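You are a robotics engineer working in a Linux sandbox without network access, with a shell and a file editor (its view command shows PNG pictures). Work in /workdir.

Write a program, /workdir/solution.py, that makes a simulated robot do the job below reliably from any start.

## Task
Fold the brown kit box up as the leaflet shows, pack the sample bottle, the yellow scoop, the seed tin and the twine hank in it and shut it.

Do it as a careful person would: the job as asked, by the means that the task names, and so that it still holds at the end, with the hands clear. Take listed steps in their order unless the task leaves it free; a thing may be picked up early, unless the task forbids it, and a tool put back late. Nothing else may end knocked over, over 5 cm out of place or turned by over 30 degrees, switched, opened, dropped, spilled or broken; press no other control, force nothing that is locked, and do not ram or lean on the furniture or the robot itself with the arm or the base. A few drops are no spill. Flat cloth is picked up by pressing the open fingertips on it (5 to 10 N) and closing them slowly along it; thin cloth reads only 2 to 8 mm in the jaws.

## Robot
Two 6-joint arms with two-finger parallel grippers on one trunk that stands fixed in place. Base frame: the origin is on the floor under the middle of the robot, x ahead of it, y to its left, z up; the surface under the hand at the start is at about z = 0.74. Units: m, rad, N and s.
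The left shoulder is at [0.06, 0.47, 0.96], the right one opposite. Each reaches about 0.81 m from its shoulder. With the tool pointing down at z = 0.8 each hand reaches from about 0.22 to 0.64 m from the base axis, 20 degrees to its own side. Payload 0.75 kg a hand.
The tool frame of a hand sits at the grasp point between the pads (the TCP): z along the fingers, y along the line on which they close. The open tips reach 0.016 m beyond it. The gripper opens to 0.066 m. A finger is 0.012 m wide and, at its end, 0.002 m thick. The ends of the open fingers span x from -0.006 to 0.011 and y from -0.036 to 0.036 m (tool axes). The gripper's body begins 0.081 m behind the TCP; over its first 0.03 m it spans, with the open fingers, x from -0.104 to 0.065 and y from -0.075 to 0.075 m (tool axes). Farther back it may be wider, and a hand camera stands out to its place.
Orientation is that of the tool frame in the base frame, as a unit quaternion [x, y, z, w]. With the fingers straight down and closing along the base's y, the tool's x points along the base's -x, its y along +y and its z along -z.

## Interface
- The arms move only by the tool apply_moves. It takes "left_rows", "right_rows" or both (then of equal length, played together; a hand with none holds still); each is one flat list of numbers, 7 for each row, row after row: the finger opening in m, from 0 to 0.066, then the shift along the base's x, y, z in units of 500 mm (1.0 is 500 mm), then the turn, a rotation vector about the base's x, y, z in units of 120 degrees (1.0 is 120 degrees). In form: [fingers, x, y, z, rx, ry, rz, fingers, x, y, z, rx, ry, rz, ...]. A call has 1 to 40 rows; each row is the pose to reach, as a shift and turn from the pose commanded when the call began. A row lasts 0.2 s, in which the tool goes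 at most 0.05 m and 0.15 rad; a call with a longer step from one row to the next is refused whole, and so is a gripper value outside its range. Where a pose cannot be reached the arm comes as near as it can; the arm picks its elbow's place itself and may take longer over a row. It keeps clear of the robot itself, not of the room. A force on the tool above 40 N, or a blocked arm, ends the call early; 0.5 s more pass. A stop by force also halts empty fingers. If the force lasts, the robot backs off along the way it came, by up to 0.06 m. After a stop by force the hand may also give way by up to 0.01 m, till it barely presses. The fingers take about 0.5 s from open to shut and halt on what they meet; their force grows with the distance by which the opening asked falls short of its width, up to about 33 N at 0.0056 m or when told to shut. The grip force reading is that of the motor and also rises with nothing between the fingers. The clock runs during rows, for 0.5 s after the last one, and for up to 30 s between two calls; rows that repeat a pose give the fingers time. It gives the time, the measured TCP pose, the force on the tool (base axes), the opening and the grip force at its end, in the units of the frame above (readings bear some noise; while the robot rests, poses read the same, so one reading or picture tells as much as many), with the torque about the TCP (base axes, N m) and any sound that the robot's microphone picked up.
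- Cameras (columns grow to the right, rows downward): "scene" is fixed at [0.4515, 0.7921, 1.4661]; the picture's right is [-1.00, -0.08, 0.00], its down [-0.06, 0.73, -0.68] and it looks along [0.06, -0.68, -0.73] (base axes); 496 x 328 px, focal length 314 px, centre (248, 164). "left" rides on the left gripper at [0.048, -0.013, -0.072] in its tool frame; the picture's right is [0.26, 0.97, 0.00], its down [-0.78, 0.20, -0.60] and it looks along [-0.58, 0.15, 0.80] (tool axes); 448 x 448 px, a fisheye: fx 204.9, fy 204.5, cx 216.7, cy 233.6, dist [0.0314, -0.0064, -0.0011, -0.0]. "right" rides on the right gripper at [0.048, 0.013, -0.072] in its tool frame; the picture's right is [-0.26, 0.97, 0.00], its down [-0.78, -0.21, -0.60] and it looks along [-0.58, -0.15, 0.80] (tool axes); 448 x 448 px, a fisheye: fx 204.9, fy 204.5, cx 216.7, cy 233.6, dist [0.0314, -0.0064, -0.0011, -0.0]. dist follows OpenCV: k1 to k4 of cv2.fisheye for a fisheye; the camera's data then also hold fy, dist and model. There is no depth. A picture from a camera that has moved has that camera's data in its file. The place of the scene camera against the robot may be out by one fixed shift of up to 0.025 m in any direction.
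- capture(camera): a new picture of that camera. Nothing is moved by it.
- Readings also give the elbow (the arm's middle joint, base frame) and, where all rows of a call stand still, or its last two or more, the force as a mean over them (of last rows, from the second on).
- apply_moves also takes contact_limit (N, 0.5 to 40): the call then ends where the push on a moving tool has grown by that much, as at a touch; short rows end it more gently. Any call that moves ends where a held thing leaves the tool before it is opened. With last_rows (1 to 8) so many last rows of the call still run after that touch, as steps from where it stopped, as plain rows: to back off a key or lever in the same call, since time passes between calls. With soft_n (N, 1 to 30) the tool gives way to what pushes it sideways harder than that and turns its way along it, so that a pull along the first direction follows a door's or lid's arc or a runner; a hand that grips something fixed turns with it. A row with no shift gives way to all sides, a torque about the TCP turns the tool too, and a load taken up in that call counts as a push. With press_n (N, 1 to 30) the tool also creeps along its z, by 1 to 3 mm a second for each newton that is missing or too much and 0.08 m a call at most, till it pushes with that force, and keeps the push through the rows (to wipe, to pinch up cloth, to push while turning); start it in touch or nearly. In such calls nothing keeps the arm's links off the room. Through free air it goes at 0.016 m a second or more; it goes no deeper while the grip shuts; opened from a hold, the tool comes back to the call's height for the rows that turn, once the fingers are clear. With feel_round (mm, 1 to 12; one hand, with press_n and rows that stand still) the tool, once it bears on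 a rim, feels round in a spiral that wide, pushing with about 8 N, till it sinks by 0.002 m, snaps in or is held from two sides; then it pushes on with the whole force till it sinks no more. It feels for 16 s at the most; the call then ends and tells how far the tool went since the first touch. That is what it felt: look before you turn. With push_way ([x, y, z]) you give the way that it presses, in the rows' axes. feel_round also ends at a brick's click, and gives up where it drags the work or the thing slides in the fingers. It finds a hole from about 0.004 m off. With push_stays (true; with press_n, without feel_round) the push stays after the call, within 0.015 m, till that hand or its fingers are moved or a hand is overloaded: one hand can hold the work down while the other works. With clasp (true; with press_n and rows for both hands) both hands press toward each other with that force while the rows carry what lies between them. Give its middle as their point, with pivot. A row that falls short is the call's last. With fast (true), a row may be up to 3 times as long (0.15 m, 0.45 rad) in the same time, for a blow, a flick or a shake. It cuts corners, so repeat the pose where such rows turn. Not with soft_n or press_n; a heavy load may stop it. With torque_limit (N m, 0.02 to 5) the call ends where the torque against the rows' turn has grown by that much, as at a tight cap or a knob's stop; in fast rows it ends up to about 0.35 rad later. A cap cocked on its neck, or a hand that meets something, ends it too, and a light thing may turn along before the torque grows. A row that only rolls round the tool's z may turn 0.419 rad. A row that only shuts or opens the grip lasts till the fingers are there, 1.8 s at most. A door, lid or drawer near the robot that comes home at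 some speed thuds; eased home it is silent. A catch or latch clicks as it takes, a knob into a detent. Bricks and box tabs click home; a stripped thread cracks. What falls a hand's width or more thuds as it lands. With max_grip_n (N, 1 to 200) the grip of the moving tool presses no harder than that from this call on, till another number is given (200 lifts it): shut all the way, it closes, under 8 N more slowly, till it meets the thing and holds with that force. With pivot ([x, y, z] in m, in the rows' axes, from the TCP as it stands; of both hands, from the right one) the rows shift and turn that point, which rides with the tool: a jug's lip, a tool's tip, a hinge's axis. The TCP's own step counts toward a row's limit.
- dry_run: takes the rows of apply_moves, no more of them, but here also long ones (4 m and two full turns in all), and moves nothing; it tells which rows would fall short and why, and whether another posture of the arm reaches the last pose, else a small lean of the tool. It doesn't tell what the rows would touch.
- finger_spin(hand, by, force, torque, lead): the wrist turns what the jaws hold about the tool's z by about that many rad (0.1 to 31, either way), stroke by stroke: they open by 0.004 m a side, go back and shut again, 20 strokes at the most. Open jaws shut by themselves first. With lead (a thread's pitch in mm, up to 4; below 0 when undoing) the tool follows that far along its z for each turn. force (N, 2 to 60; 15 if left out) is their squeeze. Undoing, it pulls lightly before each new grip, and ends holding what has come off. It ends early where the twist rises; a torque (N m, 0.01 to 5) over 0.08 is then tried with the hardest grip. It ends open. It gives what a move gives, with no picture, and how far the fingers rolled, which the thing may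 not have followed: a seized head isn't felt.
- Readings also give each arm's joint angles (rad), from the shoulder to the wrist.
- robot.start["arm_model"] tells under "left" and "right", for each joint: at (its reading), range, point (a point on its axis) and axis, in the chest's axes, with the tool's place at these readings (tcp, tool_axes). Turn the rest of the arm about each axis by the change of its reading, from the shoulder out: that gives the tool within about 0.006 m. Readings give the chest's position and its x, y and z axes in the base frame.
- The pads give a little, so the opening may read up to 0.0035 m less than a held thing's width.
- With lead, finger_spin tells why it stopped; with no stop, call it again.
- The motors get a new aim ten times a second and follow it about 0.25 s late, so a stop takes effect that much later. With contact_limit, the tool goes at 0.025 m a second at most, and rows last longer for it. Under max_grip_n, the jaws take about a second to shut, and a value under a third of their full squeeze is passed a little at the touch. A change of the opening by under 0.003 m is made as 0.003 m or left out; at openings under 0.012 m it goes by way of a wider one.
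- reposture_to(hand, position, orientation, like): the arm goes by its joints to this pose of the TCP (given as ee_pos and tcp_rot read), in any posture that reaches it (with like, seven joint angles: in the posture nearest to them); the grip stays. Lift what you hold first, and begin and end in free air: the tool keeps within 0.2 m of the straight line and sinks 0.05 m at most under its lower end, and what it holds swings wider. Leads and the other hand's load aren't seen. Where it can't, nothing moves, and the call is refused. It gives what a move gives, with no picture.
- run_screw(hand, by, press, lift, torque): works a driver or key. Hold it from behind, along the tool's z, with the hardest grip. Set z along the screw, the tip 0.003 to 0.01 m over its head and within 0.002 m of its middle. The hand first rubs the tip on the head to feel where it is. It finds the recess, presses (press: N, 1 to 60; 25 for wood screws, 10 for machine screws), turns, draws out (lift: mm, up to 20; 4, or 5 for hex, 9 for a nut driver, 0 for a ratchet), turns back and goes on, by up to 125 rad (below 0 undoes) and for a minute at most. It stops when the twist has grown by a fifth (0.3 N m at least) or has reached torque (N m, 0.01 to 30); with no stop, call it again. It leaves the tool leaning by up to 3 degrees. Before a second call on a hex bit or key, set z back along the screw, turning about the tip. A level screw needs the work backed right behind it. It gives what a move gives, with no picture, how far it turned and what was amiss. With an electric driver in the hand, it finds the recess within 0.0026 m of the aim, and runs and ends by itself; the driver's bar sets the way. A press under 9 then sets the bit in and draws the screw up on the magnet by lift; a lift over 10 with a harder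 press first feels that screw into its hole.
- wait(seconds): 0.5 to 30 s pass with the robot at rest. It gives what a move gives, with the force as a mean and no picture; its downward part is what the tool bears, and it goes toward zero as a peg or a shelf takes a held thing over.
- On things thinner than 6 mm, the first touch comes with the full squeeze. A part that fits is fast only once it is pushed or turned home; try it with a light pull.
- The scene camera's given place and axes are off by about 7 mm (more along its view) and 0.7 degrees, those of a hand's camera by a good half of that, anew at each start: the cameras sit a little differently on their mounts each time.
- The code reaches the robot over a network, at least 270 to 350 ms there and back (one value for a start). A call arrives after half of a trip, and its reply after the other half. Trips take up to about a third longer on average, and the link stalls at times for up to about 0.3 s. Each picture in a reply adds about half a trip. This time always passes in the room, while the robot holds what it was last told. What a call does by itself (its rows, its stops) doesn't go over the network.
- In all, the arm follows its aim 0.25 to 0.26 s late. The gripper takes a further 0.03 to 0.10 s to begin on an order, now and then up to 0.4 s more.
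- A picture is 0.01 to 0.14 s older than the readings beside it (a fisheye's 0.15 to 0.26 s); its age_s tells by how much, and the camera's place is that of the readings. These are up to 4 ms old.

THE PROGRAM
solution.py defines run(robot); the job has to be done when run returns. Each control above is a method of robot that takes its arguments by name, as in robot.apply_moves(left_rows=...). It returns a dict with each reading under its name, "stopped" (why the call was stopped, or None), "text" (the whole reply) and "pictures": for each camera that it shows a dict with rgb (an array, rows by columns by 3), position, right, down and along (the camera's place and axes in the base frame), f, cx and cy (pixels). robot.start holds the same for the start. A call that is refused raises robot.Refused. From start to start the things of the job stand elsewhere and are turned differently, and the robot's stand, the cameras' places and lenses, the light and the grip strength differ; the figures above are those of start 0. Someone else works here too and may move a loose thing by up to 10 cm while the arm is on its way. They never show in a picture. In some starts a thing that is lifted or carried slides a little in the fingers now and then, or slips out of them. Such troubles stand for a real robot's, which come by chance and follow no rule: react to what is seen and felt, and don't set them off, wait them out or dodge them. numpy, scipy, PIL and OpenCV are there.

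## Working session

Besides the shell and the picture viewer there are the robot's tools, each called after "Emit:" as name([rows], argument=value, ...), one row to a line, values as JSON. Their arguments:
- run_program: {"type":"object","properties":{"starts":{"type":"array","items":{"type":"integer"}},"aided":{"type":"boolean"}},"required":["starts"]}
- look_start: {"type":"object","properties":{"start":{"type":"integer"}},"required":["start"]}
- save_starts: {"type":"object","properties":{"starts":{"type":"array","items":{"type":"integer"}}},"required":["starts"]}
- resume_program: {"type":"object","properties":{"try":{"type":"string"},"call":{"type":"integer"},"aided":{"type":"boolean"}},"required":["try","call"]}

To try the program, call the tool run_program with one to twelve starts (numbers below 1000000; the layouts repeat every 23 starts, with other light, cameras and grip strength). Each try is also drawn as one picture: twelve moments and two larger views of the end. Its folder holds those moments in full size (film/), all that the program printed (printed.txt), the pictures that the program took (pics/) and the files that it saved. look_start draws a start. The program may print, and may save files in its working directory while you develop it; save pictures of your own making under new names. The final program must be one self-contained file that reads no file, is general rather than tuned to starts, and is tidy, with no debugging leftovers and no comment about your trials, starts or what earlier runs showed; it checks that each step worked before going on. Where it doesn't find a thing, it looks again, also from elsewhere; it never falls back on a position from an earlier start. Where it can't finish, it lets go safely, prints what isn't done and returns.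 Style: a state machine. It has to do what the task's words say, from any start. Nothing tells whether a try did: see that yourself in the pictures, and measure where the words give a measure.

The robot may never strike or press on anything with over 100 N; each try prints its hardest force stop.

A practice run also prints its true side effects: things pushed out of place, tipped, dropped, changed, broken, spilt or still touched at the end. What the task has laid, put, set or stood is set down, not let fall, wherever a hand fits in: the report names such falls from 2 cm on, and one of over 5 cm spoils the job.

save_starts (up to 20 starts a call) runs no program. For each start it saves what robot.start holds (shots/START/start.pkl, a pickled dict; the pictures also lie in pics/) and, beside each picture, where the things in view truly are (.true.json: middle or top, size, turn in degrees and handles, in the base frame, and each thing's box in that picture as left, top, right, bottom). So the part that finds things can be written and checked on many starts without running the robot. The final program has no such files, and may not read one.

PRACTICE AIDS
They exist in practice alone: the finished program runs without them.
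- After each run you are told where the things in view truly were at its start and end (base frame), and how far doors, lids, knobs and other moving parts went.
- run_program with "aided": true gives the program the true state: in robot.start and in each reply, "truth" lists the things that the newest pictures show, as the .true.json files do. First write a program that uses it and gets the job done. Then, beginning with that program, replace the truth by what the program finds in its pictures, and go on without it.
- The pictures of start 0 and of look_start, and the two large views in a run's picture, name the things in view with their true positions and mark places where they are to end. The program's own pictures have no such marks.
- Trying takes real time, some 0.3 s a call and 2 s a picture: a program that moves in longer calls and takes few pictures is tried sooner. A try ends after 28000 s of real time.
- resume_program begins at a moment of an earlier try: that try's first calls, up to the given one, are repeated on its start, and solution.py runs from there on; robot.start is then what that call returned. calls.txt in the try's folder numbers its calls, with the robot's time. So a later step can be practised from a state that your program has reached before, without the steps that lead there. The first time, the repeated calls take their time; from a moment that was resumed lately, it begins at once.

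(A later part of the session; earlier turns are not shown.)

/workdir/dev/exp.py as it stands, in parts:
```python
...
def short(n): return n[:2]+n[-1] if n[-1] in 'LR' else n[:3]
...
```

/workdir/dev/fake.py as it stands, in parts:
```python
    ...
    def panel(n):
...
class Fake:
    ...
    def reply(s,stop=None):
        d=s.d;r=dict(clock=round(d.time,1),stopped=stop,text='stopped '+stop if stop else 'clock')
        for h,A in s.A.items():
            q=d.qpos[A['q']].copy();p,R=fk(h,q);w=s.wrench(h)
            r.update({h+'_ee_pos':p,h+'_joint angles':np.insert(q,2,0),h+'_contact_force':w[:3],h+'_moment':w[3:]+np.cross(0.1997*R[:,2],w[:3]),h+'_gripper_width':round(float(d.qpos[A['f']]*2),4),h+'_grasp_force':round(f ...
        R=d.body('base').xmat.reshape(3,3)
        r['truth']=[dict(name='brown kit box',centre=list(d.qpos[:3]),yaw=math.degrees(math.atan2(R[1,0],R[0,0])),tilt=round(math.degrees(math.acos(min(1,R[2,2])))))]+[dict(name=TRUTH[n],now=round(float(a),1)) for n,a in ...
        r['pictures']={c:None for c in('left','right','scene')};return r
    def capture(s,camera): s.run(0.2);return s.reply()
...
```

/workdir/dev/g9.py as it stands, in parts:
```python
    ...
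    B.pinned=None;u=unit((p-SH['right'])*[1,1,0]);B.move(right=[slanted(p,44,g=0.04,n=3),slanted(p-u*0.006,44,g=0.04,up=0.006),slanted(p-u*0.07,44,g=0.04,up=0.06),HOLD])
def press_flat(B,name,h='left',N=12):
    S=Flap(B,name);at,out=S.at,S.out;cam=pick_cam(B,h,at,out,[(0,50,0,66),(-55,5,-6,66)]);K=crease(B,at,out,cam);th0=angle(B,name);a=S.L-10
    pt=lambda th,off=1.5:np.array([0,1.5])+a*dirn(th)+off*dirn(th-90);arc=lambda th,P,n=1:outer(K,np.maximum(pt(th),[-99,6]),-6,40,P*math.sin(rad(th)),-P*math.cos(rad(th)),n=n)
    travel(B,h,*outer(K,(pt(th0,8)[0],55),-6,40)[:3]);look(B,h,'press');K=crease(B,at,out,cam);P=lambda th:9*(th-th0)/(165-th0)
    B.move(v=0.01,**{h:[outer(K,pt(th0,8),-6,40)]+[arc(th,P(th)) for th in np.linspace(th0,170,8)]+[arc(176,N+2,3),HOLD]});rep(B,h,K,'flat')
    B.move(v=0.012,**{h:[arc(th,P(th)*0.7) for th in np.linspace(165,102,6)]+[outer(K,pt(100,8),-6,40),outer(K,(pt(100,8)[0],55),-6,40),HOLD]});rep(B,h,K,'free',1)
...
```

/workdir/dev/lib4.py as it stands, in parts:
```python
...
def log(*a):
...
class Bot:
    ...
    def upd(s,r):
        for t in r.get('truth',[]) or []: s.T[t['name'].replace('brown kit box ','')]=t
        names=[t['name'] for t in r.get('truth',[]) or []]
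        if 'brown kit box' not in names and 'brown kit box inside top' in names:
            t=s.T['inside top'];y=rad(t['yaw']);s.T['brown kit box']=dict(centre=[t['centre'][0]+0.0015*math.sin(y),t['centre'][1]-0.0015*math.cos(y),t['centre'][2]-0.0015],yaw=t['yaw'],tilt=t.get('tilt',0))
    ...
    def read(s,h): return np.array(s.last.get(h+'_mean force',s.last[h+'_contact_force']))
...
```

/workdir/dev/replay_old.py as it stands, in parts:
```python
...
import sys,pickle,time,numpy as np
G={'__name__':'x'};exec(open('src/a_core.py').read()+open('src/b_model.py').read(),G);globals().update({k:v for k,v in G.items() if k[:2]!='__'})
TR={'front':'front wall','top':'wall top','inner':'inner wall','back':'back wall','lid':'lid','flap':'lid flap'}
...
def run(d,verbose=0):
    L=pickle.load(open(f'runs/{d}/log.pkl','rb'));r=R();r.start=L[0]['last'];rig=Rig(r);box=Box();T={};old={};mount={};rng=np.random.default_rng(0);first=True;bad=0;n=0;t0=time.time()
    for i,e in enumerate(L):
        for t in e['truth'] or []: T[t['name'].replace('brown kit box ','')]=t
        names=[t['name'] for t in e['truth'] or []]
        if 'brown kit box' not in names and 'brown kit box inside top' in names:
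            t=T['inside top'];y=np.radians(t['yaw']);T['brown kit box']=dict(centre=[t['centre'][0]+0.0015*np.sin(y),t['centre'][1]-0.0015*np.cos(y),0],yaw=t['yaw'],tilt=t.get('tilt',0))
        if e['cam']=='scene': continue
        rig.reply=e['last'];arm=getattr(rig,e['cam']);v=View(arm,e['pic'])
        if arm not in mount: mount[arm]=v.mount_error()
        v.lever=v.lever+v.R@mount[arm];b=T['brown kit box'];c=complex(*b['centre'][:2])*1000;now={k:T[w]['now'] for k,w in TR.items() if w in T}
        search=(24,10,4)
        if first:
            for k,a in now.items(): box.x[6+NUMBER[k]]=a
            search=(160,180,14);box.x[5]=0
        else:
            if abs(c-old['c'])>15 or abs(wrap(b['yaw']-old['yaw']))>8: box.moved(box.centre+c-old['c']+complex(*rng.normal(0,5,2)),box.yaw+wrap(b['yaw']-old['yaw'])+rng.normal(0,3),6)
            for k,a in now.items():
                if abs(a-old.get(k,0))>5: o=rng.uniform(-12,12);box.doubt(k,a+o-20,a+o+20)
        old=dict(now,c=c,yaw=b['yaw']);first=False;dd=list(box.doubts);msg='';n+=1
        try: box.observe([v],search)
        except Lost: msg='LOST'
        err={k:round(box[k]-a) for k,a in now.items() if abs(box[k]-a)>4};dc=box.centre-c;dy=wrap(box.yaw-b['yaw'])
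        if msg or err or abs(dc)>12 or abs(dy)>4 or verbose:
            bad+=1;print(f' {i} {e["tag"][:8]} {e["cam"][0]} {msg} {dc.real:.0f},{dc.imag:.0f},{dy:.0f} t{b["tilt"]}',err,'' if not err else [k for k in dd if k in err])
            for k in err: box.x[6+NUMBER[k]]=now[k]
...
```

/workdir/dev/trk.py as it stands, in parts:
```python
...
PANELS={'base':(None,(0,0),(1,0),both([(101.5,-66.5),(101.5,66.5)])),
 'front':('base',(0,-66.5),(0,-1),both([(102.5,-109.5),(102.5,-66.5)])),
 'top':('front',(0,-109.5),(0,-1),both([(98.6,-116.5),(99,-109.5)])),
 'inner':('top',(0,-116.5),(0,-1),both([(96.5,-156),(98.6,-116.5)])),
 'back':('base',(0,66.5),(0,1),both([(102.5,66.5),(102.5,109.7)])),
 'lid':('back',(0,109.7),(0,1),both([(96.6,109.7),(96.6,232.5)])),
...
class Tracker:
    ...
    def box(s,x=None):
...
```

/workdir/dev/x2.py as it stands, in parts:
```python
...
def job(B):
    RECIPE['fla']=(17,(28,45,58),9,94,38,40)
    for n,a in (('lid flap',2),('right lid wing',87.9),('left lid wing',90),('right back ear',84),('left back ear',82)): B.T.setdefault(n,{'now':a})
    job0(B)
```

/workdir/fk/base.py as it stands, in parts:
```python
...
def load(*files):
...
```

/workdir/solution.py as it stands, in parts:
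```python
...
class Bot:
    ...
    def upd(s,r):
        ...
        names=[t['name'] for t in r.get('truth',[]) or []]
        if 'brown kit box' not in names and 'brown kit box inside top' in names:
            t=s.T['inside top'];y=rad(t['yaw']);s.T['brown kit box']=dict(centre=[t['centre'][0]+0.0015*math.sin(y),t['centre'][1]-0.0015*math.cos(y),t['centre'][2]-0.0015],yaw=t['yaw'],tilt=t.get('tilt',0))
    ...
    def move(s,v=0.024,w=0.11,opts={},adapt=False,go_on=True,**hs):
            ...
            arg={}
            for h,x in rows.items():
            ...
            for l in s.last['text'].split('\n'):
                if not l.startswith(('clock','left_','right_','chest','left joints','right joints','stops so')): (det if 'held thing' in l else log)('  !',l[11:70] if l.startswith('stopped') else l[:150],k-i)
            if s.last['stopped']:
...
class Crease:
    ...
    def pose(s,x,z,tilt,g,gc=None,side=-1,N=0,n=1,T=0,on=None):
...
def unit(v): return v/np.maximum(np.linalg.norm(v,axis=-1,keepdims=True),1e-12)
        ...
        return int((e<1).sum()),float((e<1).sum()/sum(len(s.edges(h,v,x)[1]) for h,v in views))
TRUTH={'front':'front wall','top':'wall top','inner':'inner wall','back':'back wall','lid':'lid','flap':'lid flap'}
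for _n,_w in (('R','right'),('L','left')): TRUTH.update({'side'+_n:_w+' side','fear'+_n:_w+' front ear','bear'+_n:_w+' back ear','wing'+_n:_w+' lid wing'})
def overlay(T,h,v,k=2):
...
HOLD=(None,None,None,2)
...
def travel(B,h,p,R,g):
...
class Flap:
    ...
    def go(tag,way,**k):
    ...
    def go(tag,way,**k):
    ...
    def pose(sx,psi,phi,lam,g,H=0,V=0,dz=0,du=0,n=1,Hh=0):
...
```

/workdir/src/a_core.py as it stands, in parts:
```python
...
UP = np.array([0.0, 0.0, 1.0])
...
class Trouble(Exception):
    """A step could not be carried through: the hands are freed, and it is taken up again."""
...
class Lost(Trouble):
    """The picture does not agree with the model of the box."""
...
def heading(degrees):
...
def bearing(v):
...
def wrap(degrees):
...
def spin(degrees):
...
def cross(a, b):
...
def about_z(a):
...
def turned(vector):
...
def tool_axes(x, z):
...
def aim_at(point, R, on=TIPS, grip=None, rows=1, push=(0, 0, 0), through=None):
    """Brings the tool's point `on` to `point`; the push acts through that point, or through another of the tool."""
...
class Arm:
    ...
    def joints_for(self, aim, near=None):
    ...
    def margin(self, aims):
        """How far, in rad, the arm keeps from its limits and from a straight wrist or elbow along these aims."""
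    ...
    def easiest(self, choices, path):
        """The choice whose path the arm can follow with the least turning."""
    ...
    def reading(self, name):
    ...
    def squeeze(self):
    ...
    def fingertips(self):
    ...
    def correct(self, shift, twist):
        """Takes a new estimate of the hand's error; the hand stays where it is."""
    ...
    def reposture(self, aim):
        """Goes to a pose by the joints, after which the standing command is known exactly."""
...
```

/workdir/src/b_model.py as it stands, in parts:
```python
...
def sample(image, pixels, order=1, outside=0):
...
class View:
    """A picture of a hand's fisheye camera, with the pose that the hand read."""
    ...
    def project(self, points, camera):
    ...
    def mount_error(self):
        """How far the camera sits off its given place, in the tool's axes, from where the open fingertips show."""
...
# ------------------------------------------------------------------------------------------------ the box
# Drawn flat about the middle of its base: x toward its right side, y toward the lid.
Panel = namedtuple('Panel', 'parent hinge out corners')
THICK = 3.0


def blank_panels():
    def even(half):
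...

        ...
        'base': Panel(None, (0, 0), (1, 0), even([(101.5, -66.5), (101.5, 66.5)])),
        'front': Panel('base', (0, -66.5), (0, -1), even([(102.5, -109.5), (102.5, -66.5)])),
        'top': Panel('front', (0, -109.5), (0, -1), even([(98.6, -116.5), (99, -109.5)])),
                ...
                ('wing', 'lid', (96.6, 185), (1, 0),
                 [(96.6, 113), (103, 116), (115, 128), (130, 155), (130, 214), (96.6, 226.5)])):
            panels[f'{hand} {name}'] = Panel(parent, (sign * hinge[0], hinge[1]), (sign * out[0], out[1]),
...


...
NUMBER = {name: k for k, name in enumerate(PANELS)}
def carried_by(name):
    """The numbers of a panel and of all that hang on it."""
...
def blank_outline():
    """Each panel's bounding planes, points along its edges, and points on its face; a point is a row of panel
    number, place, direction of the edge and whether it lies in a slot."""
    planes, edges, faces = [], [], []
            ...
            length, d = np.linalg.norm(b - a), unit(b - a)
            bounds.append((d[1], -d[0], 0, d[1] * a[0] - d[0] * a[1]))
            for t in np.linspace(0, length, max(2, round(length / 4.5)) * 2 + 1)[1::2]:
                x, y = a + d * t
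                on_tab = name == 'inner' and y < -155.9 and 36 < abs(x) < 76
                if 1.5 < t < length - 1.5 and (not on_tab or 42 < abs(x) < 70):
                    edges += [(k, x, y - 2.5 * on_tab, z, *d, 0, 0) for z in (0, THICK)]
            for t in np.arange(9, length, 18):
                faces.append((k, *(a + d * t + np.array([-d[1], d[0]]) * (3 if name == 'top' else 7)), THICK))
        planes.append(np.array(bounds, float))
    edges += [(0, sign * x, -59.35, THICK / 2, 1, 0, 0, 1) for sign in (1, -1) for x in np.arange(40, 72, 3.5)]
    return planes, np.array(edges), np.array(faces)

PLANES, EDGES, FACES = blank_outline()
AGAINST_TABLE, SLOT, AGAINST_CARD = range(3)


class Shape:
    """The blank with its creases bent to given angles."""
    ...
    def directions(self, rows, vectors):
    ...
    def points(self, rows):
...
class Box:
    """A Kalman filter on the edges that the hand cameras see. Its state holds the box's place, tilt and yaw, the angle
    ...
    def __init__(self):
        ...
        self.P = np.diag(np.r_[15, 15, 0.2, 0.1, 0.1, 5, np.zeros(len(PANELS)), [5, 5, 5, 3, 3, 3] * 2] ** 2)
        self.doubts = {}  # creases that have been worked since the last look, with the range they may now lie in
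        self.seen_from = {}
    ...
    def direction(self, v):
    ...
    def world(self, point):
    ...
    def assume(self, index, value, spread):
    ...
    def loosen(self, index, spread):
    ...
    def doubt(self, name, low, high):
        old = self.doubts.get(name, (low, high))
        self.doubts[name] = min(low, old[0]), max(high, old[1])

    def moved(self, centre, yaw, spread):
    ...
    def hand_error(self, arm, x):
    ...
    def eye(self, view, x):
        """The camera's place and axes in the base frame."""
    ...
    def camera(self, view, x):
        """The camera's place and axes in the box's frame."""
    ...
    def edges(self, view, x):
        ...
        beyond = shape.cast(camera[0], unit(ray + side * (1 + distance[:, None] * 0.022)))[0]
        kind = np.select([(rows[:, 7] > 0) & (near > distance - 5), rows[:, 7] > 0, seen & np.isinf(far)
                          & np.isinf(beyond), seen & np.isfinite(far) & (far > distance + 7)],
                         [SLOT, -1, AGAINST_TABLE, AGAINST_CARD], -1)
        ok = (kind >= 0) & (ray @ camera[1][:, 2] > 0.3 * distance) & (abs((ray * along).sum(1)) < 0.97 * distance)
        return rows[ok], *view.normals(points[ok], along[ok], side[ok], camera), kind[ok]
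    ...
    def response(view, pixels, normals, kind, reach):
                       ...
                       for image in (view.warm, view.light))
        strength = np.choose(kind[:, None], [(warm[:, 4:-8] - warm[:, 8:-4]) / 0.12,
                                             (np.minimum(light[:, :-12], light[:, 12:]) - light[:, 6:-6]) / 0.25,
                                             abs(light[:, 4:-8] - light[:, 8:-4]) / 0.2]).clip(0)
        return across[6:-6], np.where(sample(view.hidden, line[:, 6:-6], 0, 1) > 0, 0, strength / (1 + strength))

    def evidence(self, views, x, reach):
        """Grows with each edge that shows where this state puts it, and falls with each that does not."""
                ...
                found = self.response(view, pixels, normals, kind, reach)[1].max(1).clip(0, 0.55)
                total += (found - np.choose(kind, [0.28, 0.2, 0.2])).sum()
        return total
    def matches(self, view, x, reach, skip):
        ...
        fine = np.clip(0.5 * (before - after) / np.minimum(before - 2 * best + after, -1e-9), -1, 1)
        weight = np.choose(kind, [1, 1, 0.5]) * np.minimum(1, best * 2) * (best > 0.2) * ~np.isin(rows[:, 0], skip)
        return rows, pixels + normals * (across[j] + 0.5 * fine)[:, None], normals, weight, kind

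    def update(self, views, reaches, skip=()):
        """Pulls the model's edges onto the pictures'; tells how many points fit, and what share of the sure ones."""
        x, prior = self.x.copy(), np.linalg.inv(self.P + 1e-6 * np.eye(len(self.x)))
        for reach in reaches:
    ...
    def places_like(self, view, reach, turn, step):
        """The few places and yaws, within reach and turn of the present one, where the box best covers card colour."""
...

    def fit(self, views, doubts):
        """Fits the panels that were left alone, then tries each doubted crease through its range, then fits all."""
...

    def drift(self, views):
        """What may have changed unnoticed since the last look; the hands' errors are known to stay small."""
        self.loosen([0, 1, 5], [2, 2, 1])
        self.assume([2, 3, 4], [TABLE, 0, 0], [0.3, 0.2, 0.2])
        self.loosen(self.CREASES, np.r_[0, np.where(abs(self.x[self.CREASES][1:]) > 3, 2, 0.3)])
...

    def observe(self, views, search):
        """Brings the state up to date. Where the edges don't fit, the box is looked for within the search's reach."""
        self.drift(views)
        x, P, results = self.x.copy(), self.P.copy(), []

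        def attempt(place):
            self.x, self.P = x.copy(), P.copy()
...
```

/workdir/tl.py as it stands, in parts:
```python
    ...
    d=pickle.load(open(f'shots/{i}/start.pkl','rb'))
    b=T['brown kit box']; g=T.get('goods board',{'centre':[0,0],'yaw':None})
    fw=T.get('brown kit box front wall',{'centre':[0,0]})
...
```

View /workdir/v/a.png

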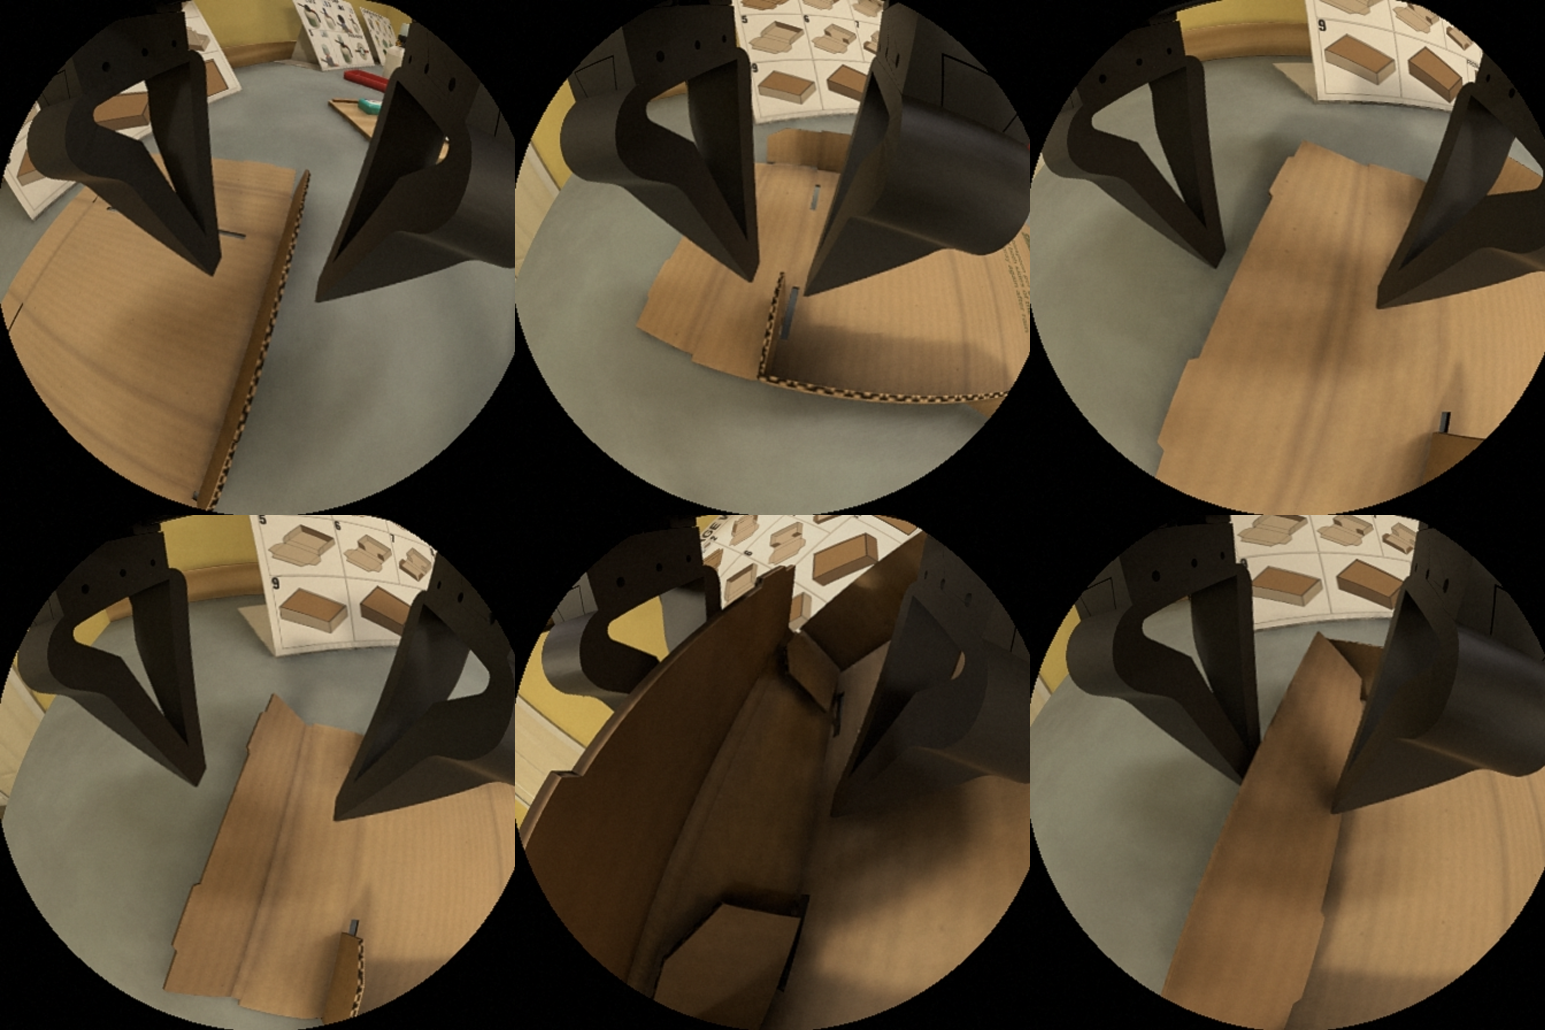

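```bash
cd /workdir && python3 - <<'EOF'
s=open('src/b_model.py').read()
def rep(a,b):
    global s
    assert s.count(a)==1,a
    s=s.replace(a,b)
rep('''number, place, direction of the edge and whether it lies in a slot."""''','''number, place, direction of the edge and kind."""''')
rep('''            bounds.append((d[1], -d[0], 0, d[1] * a[0] - d[0] * a[1]))
''','''            bounds.append((d[1], -d[0], 0, d[1] * a[0] - d[0] * a[1]))
            fluted = abs(d[1]) > 0.85 and abs(a[0]) > (110 if ' ' in name else 102)
''')
rep('''edges += [(k, x, y - 2.5 * on_tab, z, *d, 0, 0) for z in (0, THICK)]
''','''edges += [(k, x, y - 2.5 * on_tab, z, *d, 0, AGAINST_TABLE) for z in (0, THICK)]
                    edges += [(k, x, y, THICK / 2, *d, 0, FLUTES)] * int(fluted)
''')
rep("THICK / 2, 1, 0, 0, 1) for sign","THICK / 2, 1, 0, 0, SLOT) for sign")
rep("AGAINST_TABLE, SLOT, AGAINST_CARD = range(3)\n","")
rep("THICK = 3.0\n","THICK = 3.0\nAGAINST_TABLE, AGAINST_CARD, SLOT, FLUTES = range(4)  # the kinds of edge that show in a picture\n")
rep('''        kind = np.select([(rows[:, 7] > 0) & (near > distance - 5), rows[:, 7] > 0, seen & np.isinf(far)
                          & np.isinf(beyond), seen & np.isfinite(far) & (far > distance + 7)],
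                         [SLOT, -1, AGAINST_TABLE, AGAINST_CARD], -1)
''','''        facing = -(shape.directions(rows, np.cross(rows[:, 4:7], UP)) * ray).sum(1) / distance
        kind = np.select([(rows[:, 7] == SLOT) & (near > distance - 5),
                          (rows[:, 7] == FLUTES) & seen & (facing > np.maximum(0.4, distance / 210)), rows[:, 7] > 0,
                          seen & np.isinf(far) & np.isinf(beyond), seen & np.isfinite(far) & (far > distance + 7)],
                         [SLOT, FLUTES, -1, AGAINST_TABLE, AGAINST_CARD], -1)
''')
rep('''        strength = np.choose(kind[:, None], [(warm[:, 4:-8] - warm[:, 8:-4]) / 0.12,
                                             (np.minimum(light[:, :-12], light[:, 12:]) - light[:, 6:-6]) / 0.25,
                                             abs(light[:, 4:-8] - light[:, 8:-4]) / 0.2]).clip(0)
''','''        dark_line = np.minimum(light[:, :-12], light[:, 12:]) - light[:, 6:-6]
        strength = np.choose(kind[:, None], [(warm[:, 4:-8] - warm[:, 8:-4]) / 0.12,
                                             abs(light[:, 4:-8] - light[:, 8:-4]) / 0.2, dark_line / 0.25, 0]).clip(0)
        cut = kind == FLUTES
        run = np.array([sample(view.light, line[cut] + along[cut] * d) for d in np.arange(-6, 6.1, 1.5)])
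        ripple = abs(run[:-2] + run[2:] - 2 * run[1:-1]).mean(0)
        strength[cut] = (gaussian_filter(ripple, (0, 3))[:, 6:-6] - 0.015).clip(0) / 0.05
''')
rep("np.choose(kind, [0.28, 0.2, 0.2])","np.choose(kind, [0.28, 0.2, 0.2, 0.2])")
rep("np.choose(kind, [1, 1, 0.5])","np.choose(kind, [1, 0.5, 1, 0.6])")
a=s.index("    def fit(self");b=s.index("    def drift(self")
s=s[:a]+'''    def likely(self, views, choices, count):
        """The states in which the best few, unlike choices for some creases are taken."""
        states = np.tile(self.x, (len(choices), 1))
        for state, choice in zip(states, choices):
            state[[6 + NUMBER[name] for name in choice]] = list(choice.values())
        scores = [self.evidence(views, state, 3) - 0.01 * abs(state - self.x).sum() for state in states]
        best = []
        for state in states[np.argsort(scores)[::-1]]:
            if all(abs(state - other).max() > 8 for other in best):
                best.append(state)
        return best[:count]

    def fit(self, views):
        """Fits the panels that were left alone, then tries the doubted creases through their ranges and fits all."""
        if not self.doubts:
            quality = self.update(views, (14, 9, 6, 4, 2.5, 2))
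            return [(self.evidence(views, self.x, 1.5), *quality, self.x, self.P)]
        first, *others = self.doubts.values()
        doubted = {name: value for choices in self.doubts.values() for name, value in choices[len(choices) // 2].items()}
        for name, value in doubted.items():
            self.assume(6 + NUMBER[name], value, 8)
        x, P, results = self.x.copy(), self.P.copy(), []
        self.update(views, (14, 8, 4), [k for name in doubted for k in carried_by(name)])
        for self.x in self.likely(views, first, 3):
            for choices in others:
                self.x = self.likely(views, choices, 1)[0]
            start, self.P = self.x, P
            self.x = np.r_[x[:6], start[self.CREASES], x[self.CREASES.stop:]]
            quality = self.update(views, (7, 5, 4, 3, 2.5, 2), start=start)
            results.append((self.evidence(views, self.x, 1.5), *quality, self.x, self.P))
        return results

'''+s[b:]
rep('''    def update(self, views, reaches, skip=()):''','''    def update(self, views, reaches, skip=(), start=None):''')
rep("x, prior = self.x.copy(), np.linalg.inv(self.P + 1e-6 * np.eye(len(self.x)))","x, prior = (self.x if start is None else start).copy(), np.linalg.inv(self.P + 1e-6 * np.eye(len(self.x)))")
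a=s.index("        x, P, results = self.x.copy(), self.P.copy(), []\n\n        def attempt")
s=s[:a]+'''        x, P, results = self.x, self.P, []

        def attempt(place):
            self.x, self.P = x.copy(), P.copy()
            if place:
                self.moved(*place, 5)
            results.extend(self.fit(views))
            results.sort(key=lambda result: -result[0])
            self.x, self.P = x, P
            return results[0][1] >= 25 and results[0][2] > 0.7

        if not attempt(None):
            any(attempt(place) for place in self.places_like(views[0], *search))
        _, count, share, x, P = results[0]
        if count < 12 or share < 0.5:
            raise Lost('the box does not show where it should')
        self.x, self.P, self.doubts = x, P, {}
'''
rep('''        old = self.doubts.get(name, (low, high))
        self.doubts[name] = min(low, old[0]), max(high, old[1])
''','''        """A crease may now lie anywhere in this range; for the inner wall, its own and the wall top's together."""
        angles = np.arange(low, high + 2, 3.5)
        if name != 'inner':
            self.doubts[name] = [{name: a} for a in angles]
            return
        top, inner = self['top'], self['inner']
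        self.doubts[name] = [{'top': top + part * (a - top - inner), 'inner': inner + (1 - part) * (a - top - inner)}
                             for a in angles for part in (0, 1)]
''')
rep("with the range they may now lie in","with the angles they may now have")
open('src/b_model.py','w').write(s)
s=open('dev/replay_old.py').read()
rep("""                if abs(a-old.get(k,0))>5: o""","""                if k in('top','inner'):
                    a=now.get('top',0)+now.get('inner',0);o=rng.uniform(-12,12)
                    if abs(a-old.get('top',0)-old.get('inner',0))>4: box.doubt('inner',a+o-20,a+o+20)
                elif abs(a-old.get(k,0))>5: o""")
rep("dd=list(box.doubts)","box.doubts=dict(sorted(box.doubts.items(),key=lambda kv:'ear' in kv[0]));dd=list(box.doubts)")
rep("""bad+=1;print(""","""bad+=1;short=lambda k:''.join(w[0] for w in k.split()) if ' ' in k else k
            if e['tag'] in('free','up','hover','down','roll','ear','carry','carried','pin','top') or msg: print(""")
rep("""t{b["tilt"]}',err,'' if not err else [k for k in dd if k in err])""","""t{b["tilt"]}',*[f'{short(k)}{v:+}' for k,v in err.items()],end=';')""")
open('dev/replay_old.py','w').write(s)
EOF
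cat > dev/par.sh <<'EOF'
export OMP_NUM_THREADS=1 OPENBLAS_NUM_THREADS=1; f=$1; shift; printf '%s\n' "$@" | xargs -P2 -I{} sh -c "python3 $f {} > /tmp/par_{}.txt 2>&1"; for d in "$@"; do tail -c 1500 /tmp/par_$d.txt; done
EOF
bash dev/par.sh dev/replay_old.py 066_start1 049_start0 049_start9 066_start17
```

```text
 44 free l  3,-4,0 t0 ls+6; 52 up l  -0,-1,1 t0 top-9 inner+9; 53 down l  -1,-1,2 t0 ls+4; 55 up l  1,-2,1 t0 top+10 inner-12; 56 down l  0,-1,2 t0 rs+7; 58 up l  1,-2,2 t0 top+7 inner-9; 59 down l  -1,-1,1 t0 rfe+4; 61 free l  -0,-1,1 t0 top+7 inner-11; 65 up l  -0,-2,2 t0 top+9 inner-19; 66 down l  -1,-2,2 t0 inner-5; 68 free l  -0,-2,2 t0 top-11 inner+10;066_start1 88 looks 34 bad 0.51 s each
 30 free l  0,-0,0 t0 ls+6; 38 carry l  -0,1,0 t0 ls-5 lfe-7; 48 down l  -6,3,0 t0 rs+4; 50 up l  -6,2,0 t0 top-6 inner+8; 53 up l  -5,2,-0 t0 top-13 inner+14; 54 down l  -7,2,-1 t0 rfe+4; 56 free l  -5,1,-1 t0 top+8 inner-13 lbe+13; 59 free l  -8,1,-1 t0 top-29 inner+27; 60 down l  -8,1,-1 t0 rs+5; 62 free l  -8,0,-1 t0 top-44 inner+40; 63 hover l  -7,1,-2 t0 top-6 inner+5; 66 up l  -6,1,-2 t0 top+19 inner-25; 67 down l  -7,1,-3 t0 ls+5; 69 free l  -6,0,-3 t0 front-4 top+16 inner-13; 70 roll l  -6,-0,-3 t0 back+4; 86 free l  5,13,-4 t11 front+17 top+23 inner-7 flap-4 rs-11 rfe+6;049_start0 86 looks 35 bad 0.46 s each
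 9 up l  -1,0,-1 t0 rs+12; 13 hover l  -3,0,-1 t0 rs+4; 38 free l  1,1,-1 t0 rs+5; 39 carry l  0,-0,-1 t0 rbe+5; 40 carried l  1,3,-1 t0 rs+4; 44 free l  -1,3,-0 t0 ls+4; 48 hover l  -4,5,-1 t1 rs+4; 51 up l  -5,5,-0 t0 top-9 inner+10; 57 up l  -4,5,-2 t0 top+20 inner-19 rfe+4; 60 up l  2,2,0 t0 top+29 inner-31; 63 free l  1,2,-1 t0 inner+5 lfe+4; 65 down l  -0,1,-1 t0 top-18 inner+18 ls+4; 67 up l  -1,2,-1 t0 top-7 inner+6 ls+5; 68 down l  -2,3,-1 t0 top-5; 69 front l LOST -2,3,-1 t0 front-70 lfe-4; 70 free l LOST -2,3,-1 t2 front+17 top-22 inner+4; 71 roll l  -3,2,-1 t0 top+23 inner-29; 87 free l  -0,2,-1 t0 front+4 top-5;049_start9 87 looks 36 bad 0.62 s each
 10 up l  -6,-11,1 t0; 13 free l  -6,-8,2 t0 ls+9; 30 sideR l LOST 10,11,1 t0 rs-55; 31 free l  1,0,0 t0 rs-5 ls-4; 41 carry l  2,-1,1 t0 rs+4; 42 carried l  1,-1,1 t0 rbe+4; 46 free l  3,-3,-0 t0 ls+5; 52 down l  0,1,0 t0 rs+4; 57 up l  3,1,1 t0 top+7 inner-4; 60 up l  3,0,1 t0 top+16 inner-16; 63 up l  2,1,1 t0 top+12 inner-13; 66 free l  -9,-1,-2 t0 top+4 inner-8; 68 down l  -8,-0,-2 t0 ls+5; 69 down l  -10,3,-2 t0 top-11 inner+10; 70 down l  -15,20,-9 t0; 73 down l  -3,14,-6 t0 lfe+4; 74 down l  -5,14,-5 t0 rfe-5;066_start17 77 looks 25 bad 0.59 s each
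```

```bash
cd /workdir && cat > dev/resid.py <<'EOF'
import sys,pickle,collections
sys.path.insert(0,'dev');from replay_old import *
acc=collections.defaultdict(list)
for d in sys.argv[1:]:
    L=pickle.load(open(f'runs/{d}/log.pkl','rb'));r=R();r.start=L[0]['last'];rig=Rig(r);T={}
    for e in L:
        for t in e['truth'] or []: T[t['name'].replace('brown kit box ','')]=t
        if 'x' not in e or e['cam']!='left' or T['brown kit box']['tilt']>0: continue
        rig.reply=e['last'];v=View(rig.left,e['pic']);v.lever=v.lever+v.R@e['mount']*1000;box=Box();box.x[:6]=e['x'][:6];box.x[21:]=e['x'][21:]
        for k,w in TR.items():
            if w in T: box.x[6+NUMBER[k]]=T[w]['now']
        box.P=np.diag(np.r_[np.zeros(21),[3,3,3,1,1,1]*2]**2);q=box.update([v],(5,3,2))
        if q[0]<60: continue
        rows,seen,n,w,kind=box.matches(v,box.x,6,());sh=Shape(box.x[box.CREASES]);cam=box.camera(v,box.x);P=sh.points(rows);miss=((seen-v.project(P,cam))*n).sum(1)
        for ax,vec in (('z',np.tile(UP,(len(rows),1))),('o',np.cross(rows[:,4:7],UP))):
            g=((v.project(P+sh.directions(rows,vec),cam)-v.project(P,cam))*n).sum(1)
            for i in np.flatnonzero((w>0.3)&(abs(g)>0.8*205/np.linalg.norm(P-cam[0],axis=1))):
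                name=list(PANELS)[int(rows[i,0])];a=box[name];acc[name.replace('left ','').replace('right ',''),'up' if a>50 else 'lo',int(kind[i]),'x' if abs(rows[i,4])>.8 else 'y',int(rows[i,3]*2),ax].append(miss[i]/g[i])
for k in sorted(acc):
    if len(acc[k])>150: print(*k,len(acc[k]),np.percentile(acc[k],[25,50,75]).round(1),end=' | ')
EOF
python3 dev/resid.py 066_start1 049_start0 049_start9 066_start17 049_start3
```

```text
back ear lo 0 y 0 o 166 [-0.3  0.   0.3] | back ear lo 0 y 0 z 335 [0.  0.3 0.7] | back ear lo 0 y 6 o 412 [-0.5 -0.   0.1] | back ear lo 0 y 6 z 210 [-0.3 -0.   0.3] | back ear lo 3 y 3 z 304 [-0.4 -0.1  0.3] | base lo 2 x 3 o 1579 [-0.2  0.   0.2] | flap lo 0 x 6 z 1263 [-0.3 -0.1  0.1] | flap lo 0 y 6 o 385 [0.  0.5 1.2] | front lo 0 y 6 o 305 [0.2 0.4 0.7] | front lo 0 y 6 z 338 [-0.2  0.1  0.4] | front ear lo 0 x 6 z 439 [-0.3 -0.   0.1] | front ear lo 0 y 0 o 218 [-0.2  0.1  0.2] | front ear lo 0 y 0 z 503 [-0.   0.2  0.4] | front ear lo 0 y 6 o 662 [-0.2  0.1  0.3] | front ear lo 0 y 6 z 214 [-1.2 -0.3  0. ] | front ear lo 3 y 3 z 236 [-0.7 -0.4 -0.2] | front ear up 0 y 0 z 245 [0.1 0.3 0.7] | front ear up 1 x 0 z 154 [0.5 1.7 2.2] | front ear up 1 x 6 z 224 [-1.1 -0.5  0.3] | front ear up 1 y 0 z 302 [-0.1  0.3  1.1] | front ear up 1 y 6 z 617 [-1.  -0.   0.4] | front ear up 3 y 3 z 585 [-0.5 -0.1  0.1] | inner lo 0 x 0 o 176 [-0.1  0.   0.1] | inner lo 0 x 0 z 282 [-0.1  0.   0.1] | inner lo 0 x 6 o 590 [-0.   0.1  0.3] | inner lo 0 x 6 z 1380 [-0.1  0.   0.1] | inner lo 0 y 6 o 733 [-0.3 -0.   0.2] | inner lo 0 y 6 z 542 [-0.2  0.   0.2] | inner up 0 x 0 o 209 [-0.   0.   0.1] | inner up 0 x 0 z 274 [-0.1 -0.   0.1] | inner up 0 y 6 z 162 [-0.1  0.   0.1] | side lo 0 y 0 o 435 [-0.2 -0.   0. ] | side lo 0 y 6 o 1463 [-0.2 -0.   0.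 ] | side lo 0 y 6 z 970 [-0.2 -0.   0.1] | side up 0 y 0 o 841 [-0.4 -0.1  0. ] | side up 0 y 0 z 1404 [0.  0.2 0.6] | side up 1 y 0 z 250 [0.4 1.3 2.2] | side up 1 y 6 z 691 [-1.3 -0.5 -0.1] | side up 3 y 3 z 1661 [-0.4 -0.1  0.1] | wing lo 0 x 6 z 463 [-0.2 -0.   0.3] | wing lo 0 y 0 o 238 [-0.1  0.8  1.5] | wing lo 0 y 6 o 936 [0.4 0.9 1.6] | wing lo 0 y 6 z 278 [0.3 0.7 1.3] | 
```

```bash
cd /workdir && python3 - <<'EOF'
s=open('src/b_model.py').read()
def rep(a,b):
    global s
    assert s.count(a)==1,a
    s=s.replace(a,b)
rep("(130, 155), (130, 214)","(130.8, 155), (130.8, 214)")
rep("even([(102.5, -109.5), (102.5, -66.5)])","even([(102.8, -109.5), (102.8, -66.5)])")
rep("def drift(self, views):","def drift(self, views, rocking):")
rep("self.assume([2, 3, 4], [TABLE, 0, 0], [0.3, 0.2, 0.2])","self.assume([2, 3, 4], [TABLE, 0, 0], [4, 3, 3] if rocking else [0.3, 0.2, 0.2])")
rep("def observe(self, views, search):","def observe(self, views, search, rocking=False):")
rep("self.drift(views)","self.drift(views, rocking)")
open('src/b_model.py','w').write(s)
EOF
cat > src/c_cell.py <<'EOF'


# ------------------------------------------------------------------------------------------------ the work place
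NEARBY, ANYWHERE = (24, 10, 4), (130, 50, 10)  # searches for the box: reach, turn and step
INNER, MIDDLE, OUTER = -1, 0, 1


class Section:
    """The upright plane across a crease, in which the jaws close: u runs outward from the crease, and z up. The
    camera's side of the hand faces one way or the other along the crease; a tilt leans the hand's top inward."""

    def __init__(self, at, out, facing, centre, yaw):
        self.at, self.local_out, self.facing = at, out, facing
        self.place(centre, yaw)

    def place(self, centre, yaw):
        origin, out = centre + spin(yaw) * complex(*self.at), spin(yaw) * complex(*self.local_out)
        self.origin, self.out = np.array([origin.real, origin.imag, TABLE]), np.array([out.real, out.imag, 0])
        self.along = cross(UP, self.out) * self.facing

    def follow(self, box):
        self.place(box.centre, box.yaw)

    def aim(self, point, tilt, gap, tip=INNER, grip=None, down=0, inward=0, rows=1, bear=None):
        """Puts a fingertip on the point (u, z) when the jaws are `gap` apart, and pushes with it, or with the point
        `bear` between the two tips."""
        R = tool_axes(self.along, self.out * sin(tilt) - UP * cos(tilt))
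        on, through = (TIPS + [0, self.facing * side * gap / 2, 0] for side in (tip, tip if bear is None else bear))
        return aim_at(self.origin + self.out * point[0] + UP * point[1], R, on, gap if grip is None else grip, rows,
                      -UP * down - self.out * inward, through)

    def tips(self, arm):
        """Where the inner and the outer fingertip are."""
        return [np.array([(p - self.origin) @ self.out, p[2] - self.origin[2]]) for p in arm.fingertips()[::self.facing]]

    def tilt(self, arm):
        z = arm.pose()[1][:, 2]
        return bearing((-z[2], z @ self.out))


class Cell(Rig):
    """The robot together with what it knows of the things before it."""

    def __init__(self, robot):
        super().__init__(robot)
        self.box, self.board, self.mounts = Box(), None, {}

    def view(self, arm):
        view = View(arm, self.robot.capture(camera=arm.name)['pictures'][arm.name])
        if arm not in self.mounts:
            self.mounts[arm] = view.mount_error()
        view.lever = view.lever + view.R @ self.mounts[arm]
        return view

    def look(self, *arms, search=NEARBY):
        self.box.observe([self.view(arm) for arm in arms], search)
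        for arm in arms:
            arm.correct(*self.box.hand_error(arm, self.box.x))

    def glance(self, *arms):
        """Looks at creases that are under load, when the box may rock; tells whether it made them out."""
        box = self.box
        x, P = box.x.copy(), box.P.copy()
        try:
            box.observe([self.view(arm) for arm in arms], (8, 4, 4), rocking=True)
        except Lost:
            return False
        box.x[box.CREASES.stop:], box.P = x[box.CREASES.stop:], P
        box.loosen([0, 1, 5], [3, 3, 1])
        return True

    def headroom(self):
        """The height at which a hand passes over the box."""
        return TABLE + max(85, self.box.rim()[:, 2].max() + 38)

    def section(self, at, out, path):
        """The section of a crease, facing the way in which the left hand best follows a path on it."""
        return self.left.easiest([Section(at, out, facing, self.box.centre, self.box.yaw) for facing in (1, -1)], path)

    def approach(self, arm, aim):
        """Goes to an aim that is worked out from the box's place, looks, and goes again if the box is elsewhere."""
        for _ in range(3):
            arm.travel(aim(), self.headroom())
            self.look(arm)
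            if np.linalg.norm(aim().p - arm.aim.p) < 20:
                return
        raise Trouble('the box does not stay where it is')

    def survey(self, search=ANYWHERE):
        """Finds the box from high above, from up to three places."""
        box, left = self.box, self.left
        middle = box.centre + spin(box.yaw) * 40j
        for aside in (0, -50 + 80j, 40 - 70j):
            spot = middle + aside - complex(*left.shoulder[:2])
            spot = complex(*left.shoulder[:2]) + spot / abs(spot) * np.clip(abs(spot) - 40, 300, 450)
            R = about_z(np.angle(spot - complex(*left.shoulder[:2]))) @ DOWNWARD
            left.travel(Aim(np.array([spot.real, spot.imag, max(930, self.headroom())]), R, OPEN), self.headroom())
            try:
                box.loosen([0, 1, 5], [8, 8, 4])
                return self.look(left, search=search)
            except Lost:
                for name in list(PANELS)[1:]:
                    if box[name] > 10 and name != 'top' and name not in box.doubts:
                        box.loosen([6 + NUMBER[name]], 8)
        raise Lost('the box is not to be found')

    def park(self, arm):
        self.rise(arm)
        arm.reposture(Aim(np.array([330, -310.0 * arm.side, 970]), DOWNWARD))

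    def rise(self, arm):
        """Lets go and lifts a hand clear; a slanting hand rights itself on the way as far as it has to."""
        if arm is self.right:
            self.pin = None
        p, R = arm.aim.p, arm.aim.R
        upright = turned(cross(R[:, 2], -UP) * 0.3) @ R
        back = unit((arm.shoulder - p) * [1, 1, 0])
        for way in ([Aim(p, R, min(OPEN, arm.gap + 22), 4), Aim(np.r_[p[:2], max(p[2], self.headroom())], R)],
                    [Aim(p + UP * 15, R, min(OPEN, arm.gap + 22), 3),
                     Aim(np.r_[(p + back * 40)[:2], max(p[2], self.headroom())], upright)]):
            if arm.margin(way) > -0.03:
                return arm.go(*way, HOLD, speed=16, grip_n=FULL_GRIP)
        arm.reposture(Aim(np.r_[(p + back * 60)[:2], p[2] + 130], about_z(math.atan2(-back[1], -back[0])) @ DOWNWARD))

    # The right hand holds the card down, leaning toward its shoulder for reach.
    def slanted(self, point, tilt, down=0, up=0, rows=1):
        away = unit((point - self.right.shoulder) * [1, 1, 0])
        R = tool_axes(-away * cos(tilt) - UP * sin(tilt), away * sin(tilt) - UP * cos(tilt))
        return aim_at(point + UP * up, R, TIPS + [5.1, 0, 0], 30, rows, -UP * down)

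    def hold_down(self, spot, tilt):
        if self.pin:
            return
        right, box = self.right, self.box
        if right not in self.mounts:
            right.go(Aim(grip=OPEN))
            self.view(right)
        right.reposture(self.slanted(box.world(spot), tilt, up=70))
        right.go(self.slanted(box.world(spot), tilt, up=40), HOLD)
        self.look(right)
        point = box.world(spot)
        pin = self.slanted(point, tilt, down=13.5, rows=4)
        right.go(self.slanted(point, tilt, up=40), self.slanted(point, tilt), pin, Aim(rows=3), speed=12)
        self.pin = pin
        if np.linalg.norm(right.pose()[0] - pin.p) > 16:
            self.let_go()
            raise Trouble('the right hand missed the card')

    def let_go(self):
        if self.pin:
            self.right.go(self.pin._replace(load=np.zeros(6)))
            self.park(self.right)

    # Moving the box to where the hands can work on it.
    def has_room(self, centres, yaws):
        rim = self.box.rim()[::2]
        points = centres[:, None] + spin(yaws)[:, None] * (rim[:, 0] + 1j * rim[:, 1])
        return ((points.real.max(1) < 660) & (points.real.min(1) > 200) & (points.imag.min(1) > 20)
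                & (self.board.clearance(points).min(1) > 14))

    def drag(self, to):
        """Slides the flat blank under two fingertips."""
        left, box = self.left, self.box
        cut = self.section((0, 0), (1, 0), lambda cut: [cut.aim((0, 3), 0, 40, MIDDLE)])

        def touch(z, **how):
            cut.follow(box)
            return cut.aim((0, z), 0, 40, MIDDLE, **how)

        self.approach(left, lambda: touch(45))
        press, way = touch(3, down=6, rows=2), np.array([(to - box.centre).real, (to - box.centre).imag, 0])
        left.go(touch(15), touch(3), press, press._replace(p=press.p + way + unit(way) * 8), HOLD, speed=16)
        left.go(Aim(press.p + way, press.R, rows=2), Aim(press.p + way + UP * 70, press.R, OPEN), HOLD)
        box.moved(to, box.yaw, 8)
        self.look(left)

    def sweep(self, to, yaw):
        """The places by which the box slides and turns to a new one, keeping off the board and the far side."""
        box, rim = self.box, self.box.rim()
        rim = rim[:, 0] + 1j * rim[:, 1]
        start, end = box.centre + spin(box.yaw) * 50j, to + spin(yaw) * 50j
        places = []
        for f in np.linspace(0, 1, max(3, int(abs(yaw - box.yaw) / 10), int(abs(to - box.centre) / 25)) + 1):
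            turn = box.yaw + (yaw - box.yaw) * f
            centre = start + (end - start) * f - spin(turn) * 50j
            if 0 < f < 1:
                centre -= max(0, (centre + spin(turn) * rim).real.max() - 660)
                while self.board.clearance(centre + spin(turn) * rim).min() < 14:
                    centre += 5j
            places.append((centre, turn))
        return places

    def plan_carry(self, to, yaw):
        """The side wall to take the box by, as a function that gives the hand's aims, and the places on the way."""
        places, plans = self.sweep(to, yaw), []
        for name in SIDES:
            for facing in (1, -1) if self.box[name] > 60 else ():
                def hold(place, height, gap, rows=1, panel=PANELS[name], facing=facing, angle=self.box[name]):
                    cut = Section((panel.hinge[0], 25), panel.out, facing, *place)
                    return cut.aim(heading(angle) * height + [0, 1.5], (angle - 90) * 0.7, gap, MIDDLE, rows=rows)
                path = [hold(places[0], 62, 0), *(hold(place, 20, 0) for place in places), hold(places[-1], 62, 0)]
                if self.left.margin(path) > 0.1 and min(aim.p[0] for aim in path) > 280:
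                    rolls = [self.left.joints_for(aim)[5] for aim in (path[0], path[-1])]
                    plans.append((max(np.abs(rolls)) + 0.3 * abs(rolls[0] - self.left.q[5]), hold))
        return (min(plans, key=lambda plan: plan[0])[1], places) if plans else None

    def carry(self, hold, places):
        left, box = self.left, self.box
        self.approach(left, lambda: hold((box.centre, box.yaw), 62, 36))
        here = box.centre, box.yaw
        if abs(box.centre - places[0][0]) > 30:
            raise Trouble('the box has been moved')
        left.go(hold(here, 20, 36), hold(here, 20, 0, 3), HOLD, speed=12)
        if not 0.5 < left.gap < 6:
            raise Trouble('the side wall is not in the jaws')
        box.moved(*places[-1], 6)
        left.go(hold(here, 20, 0, 2), *(hold(place, 20, 0) for place in places[1:]), Aim(rows=1),
                hold(places[-1], 20, 36, 3), hold(places[-1], 62, 36), HOLD, speed=22)
        self.look(left)

    def bring(self, to, yaw):
        """Slides the box to a place, turning it by way of another where the wrist cannot do it at once."""
        box = self.box
        for _ in range(4):
            turn = wrap(yaw - box.yaw)
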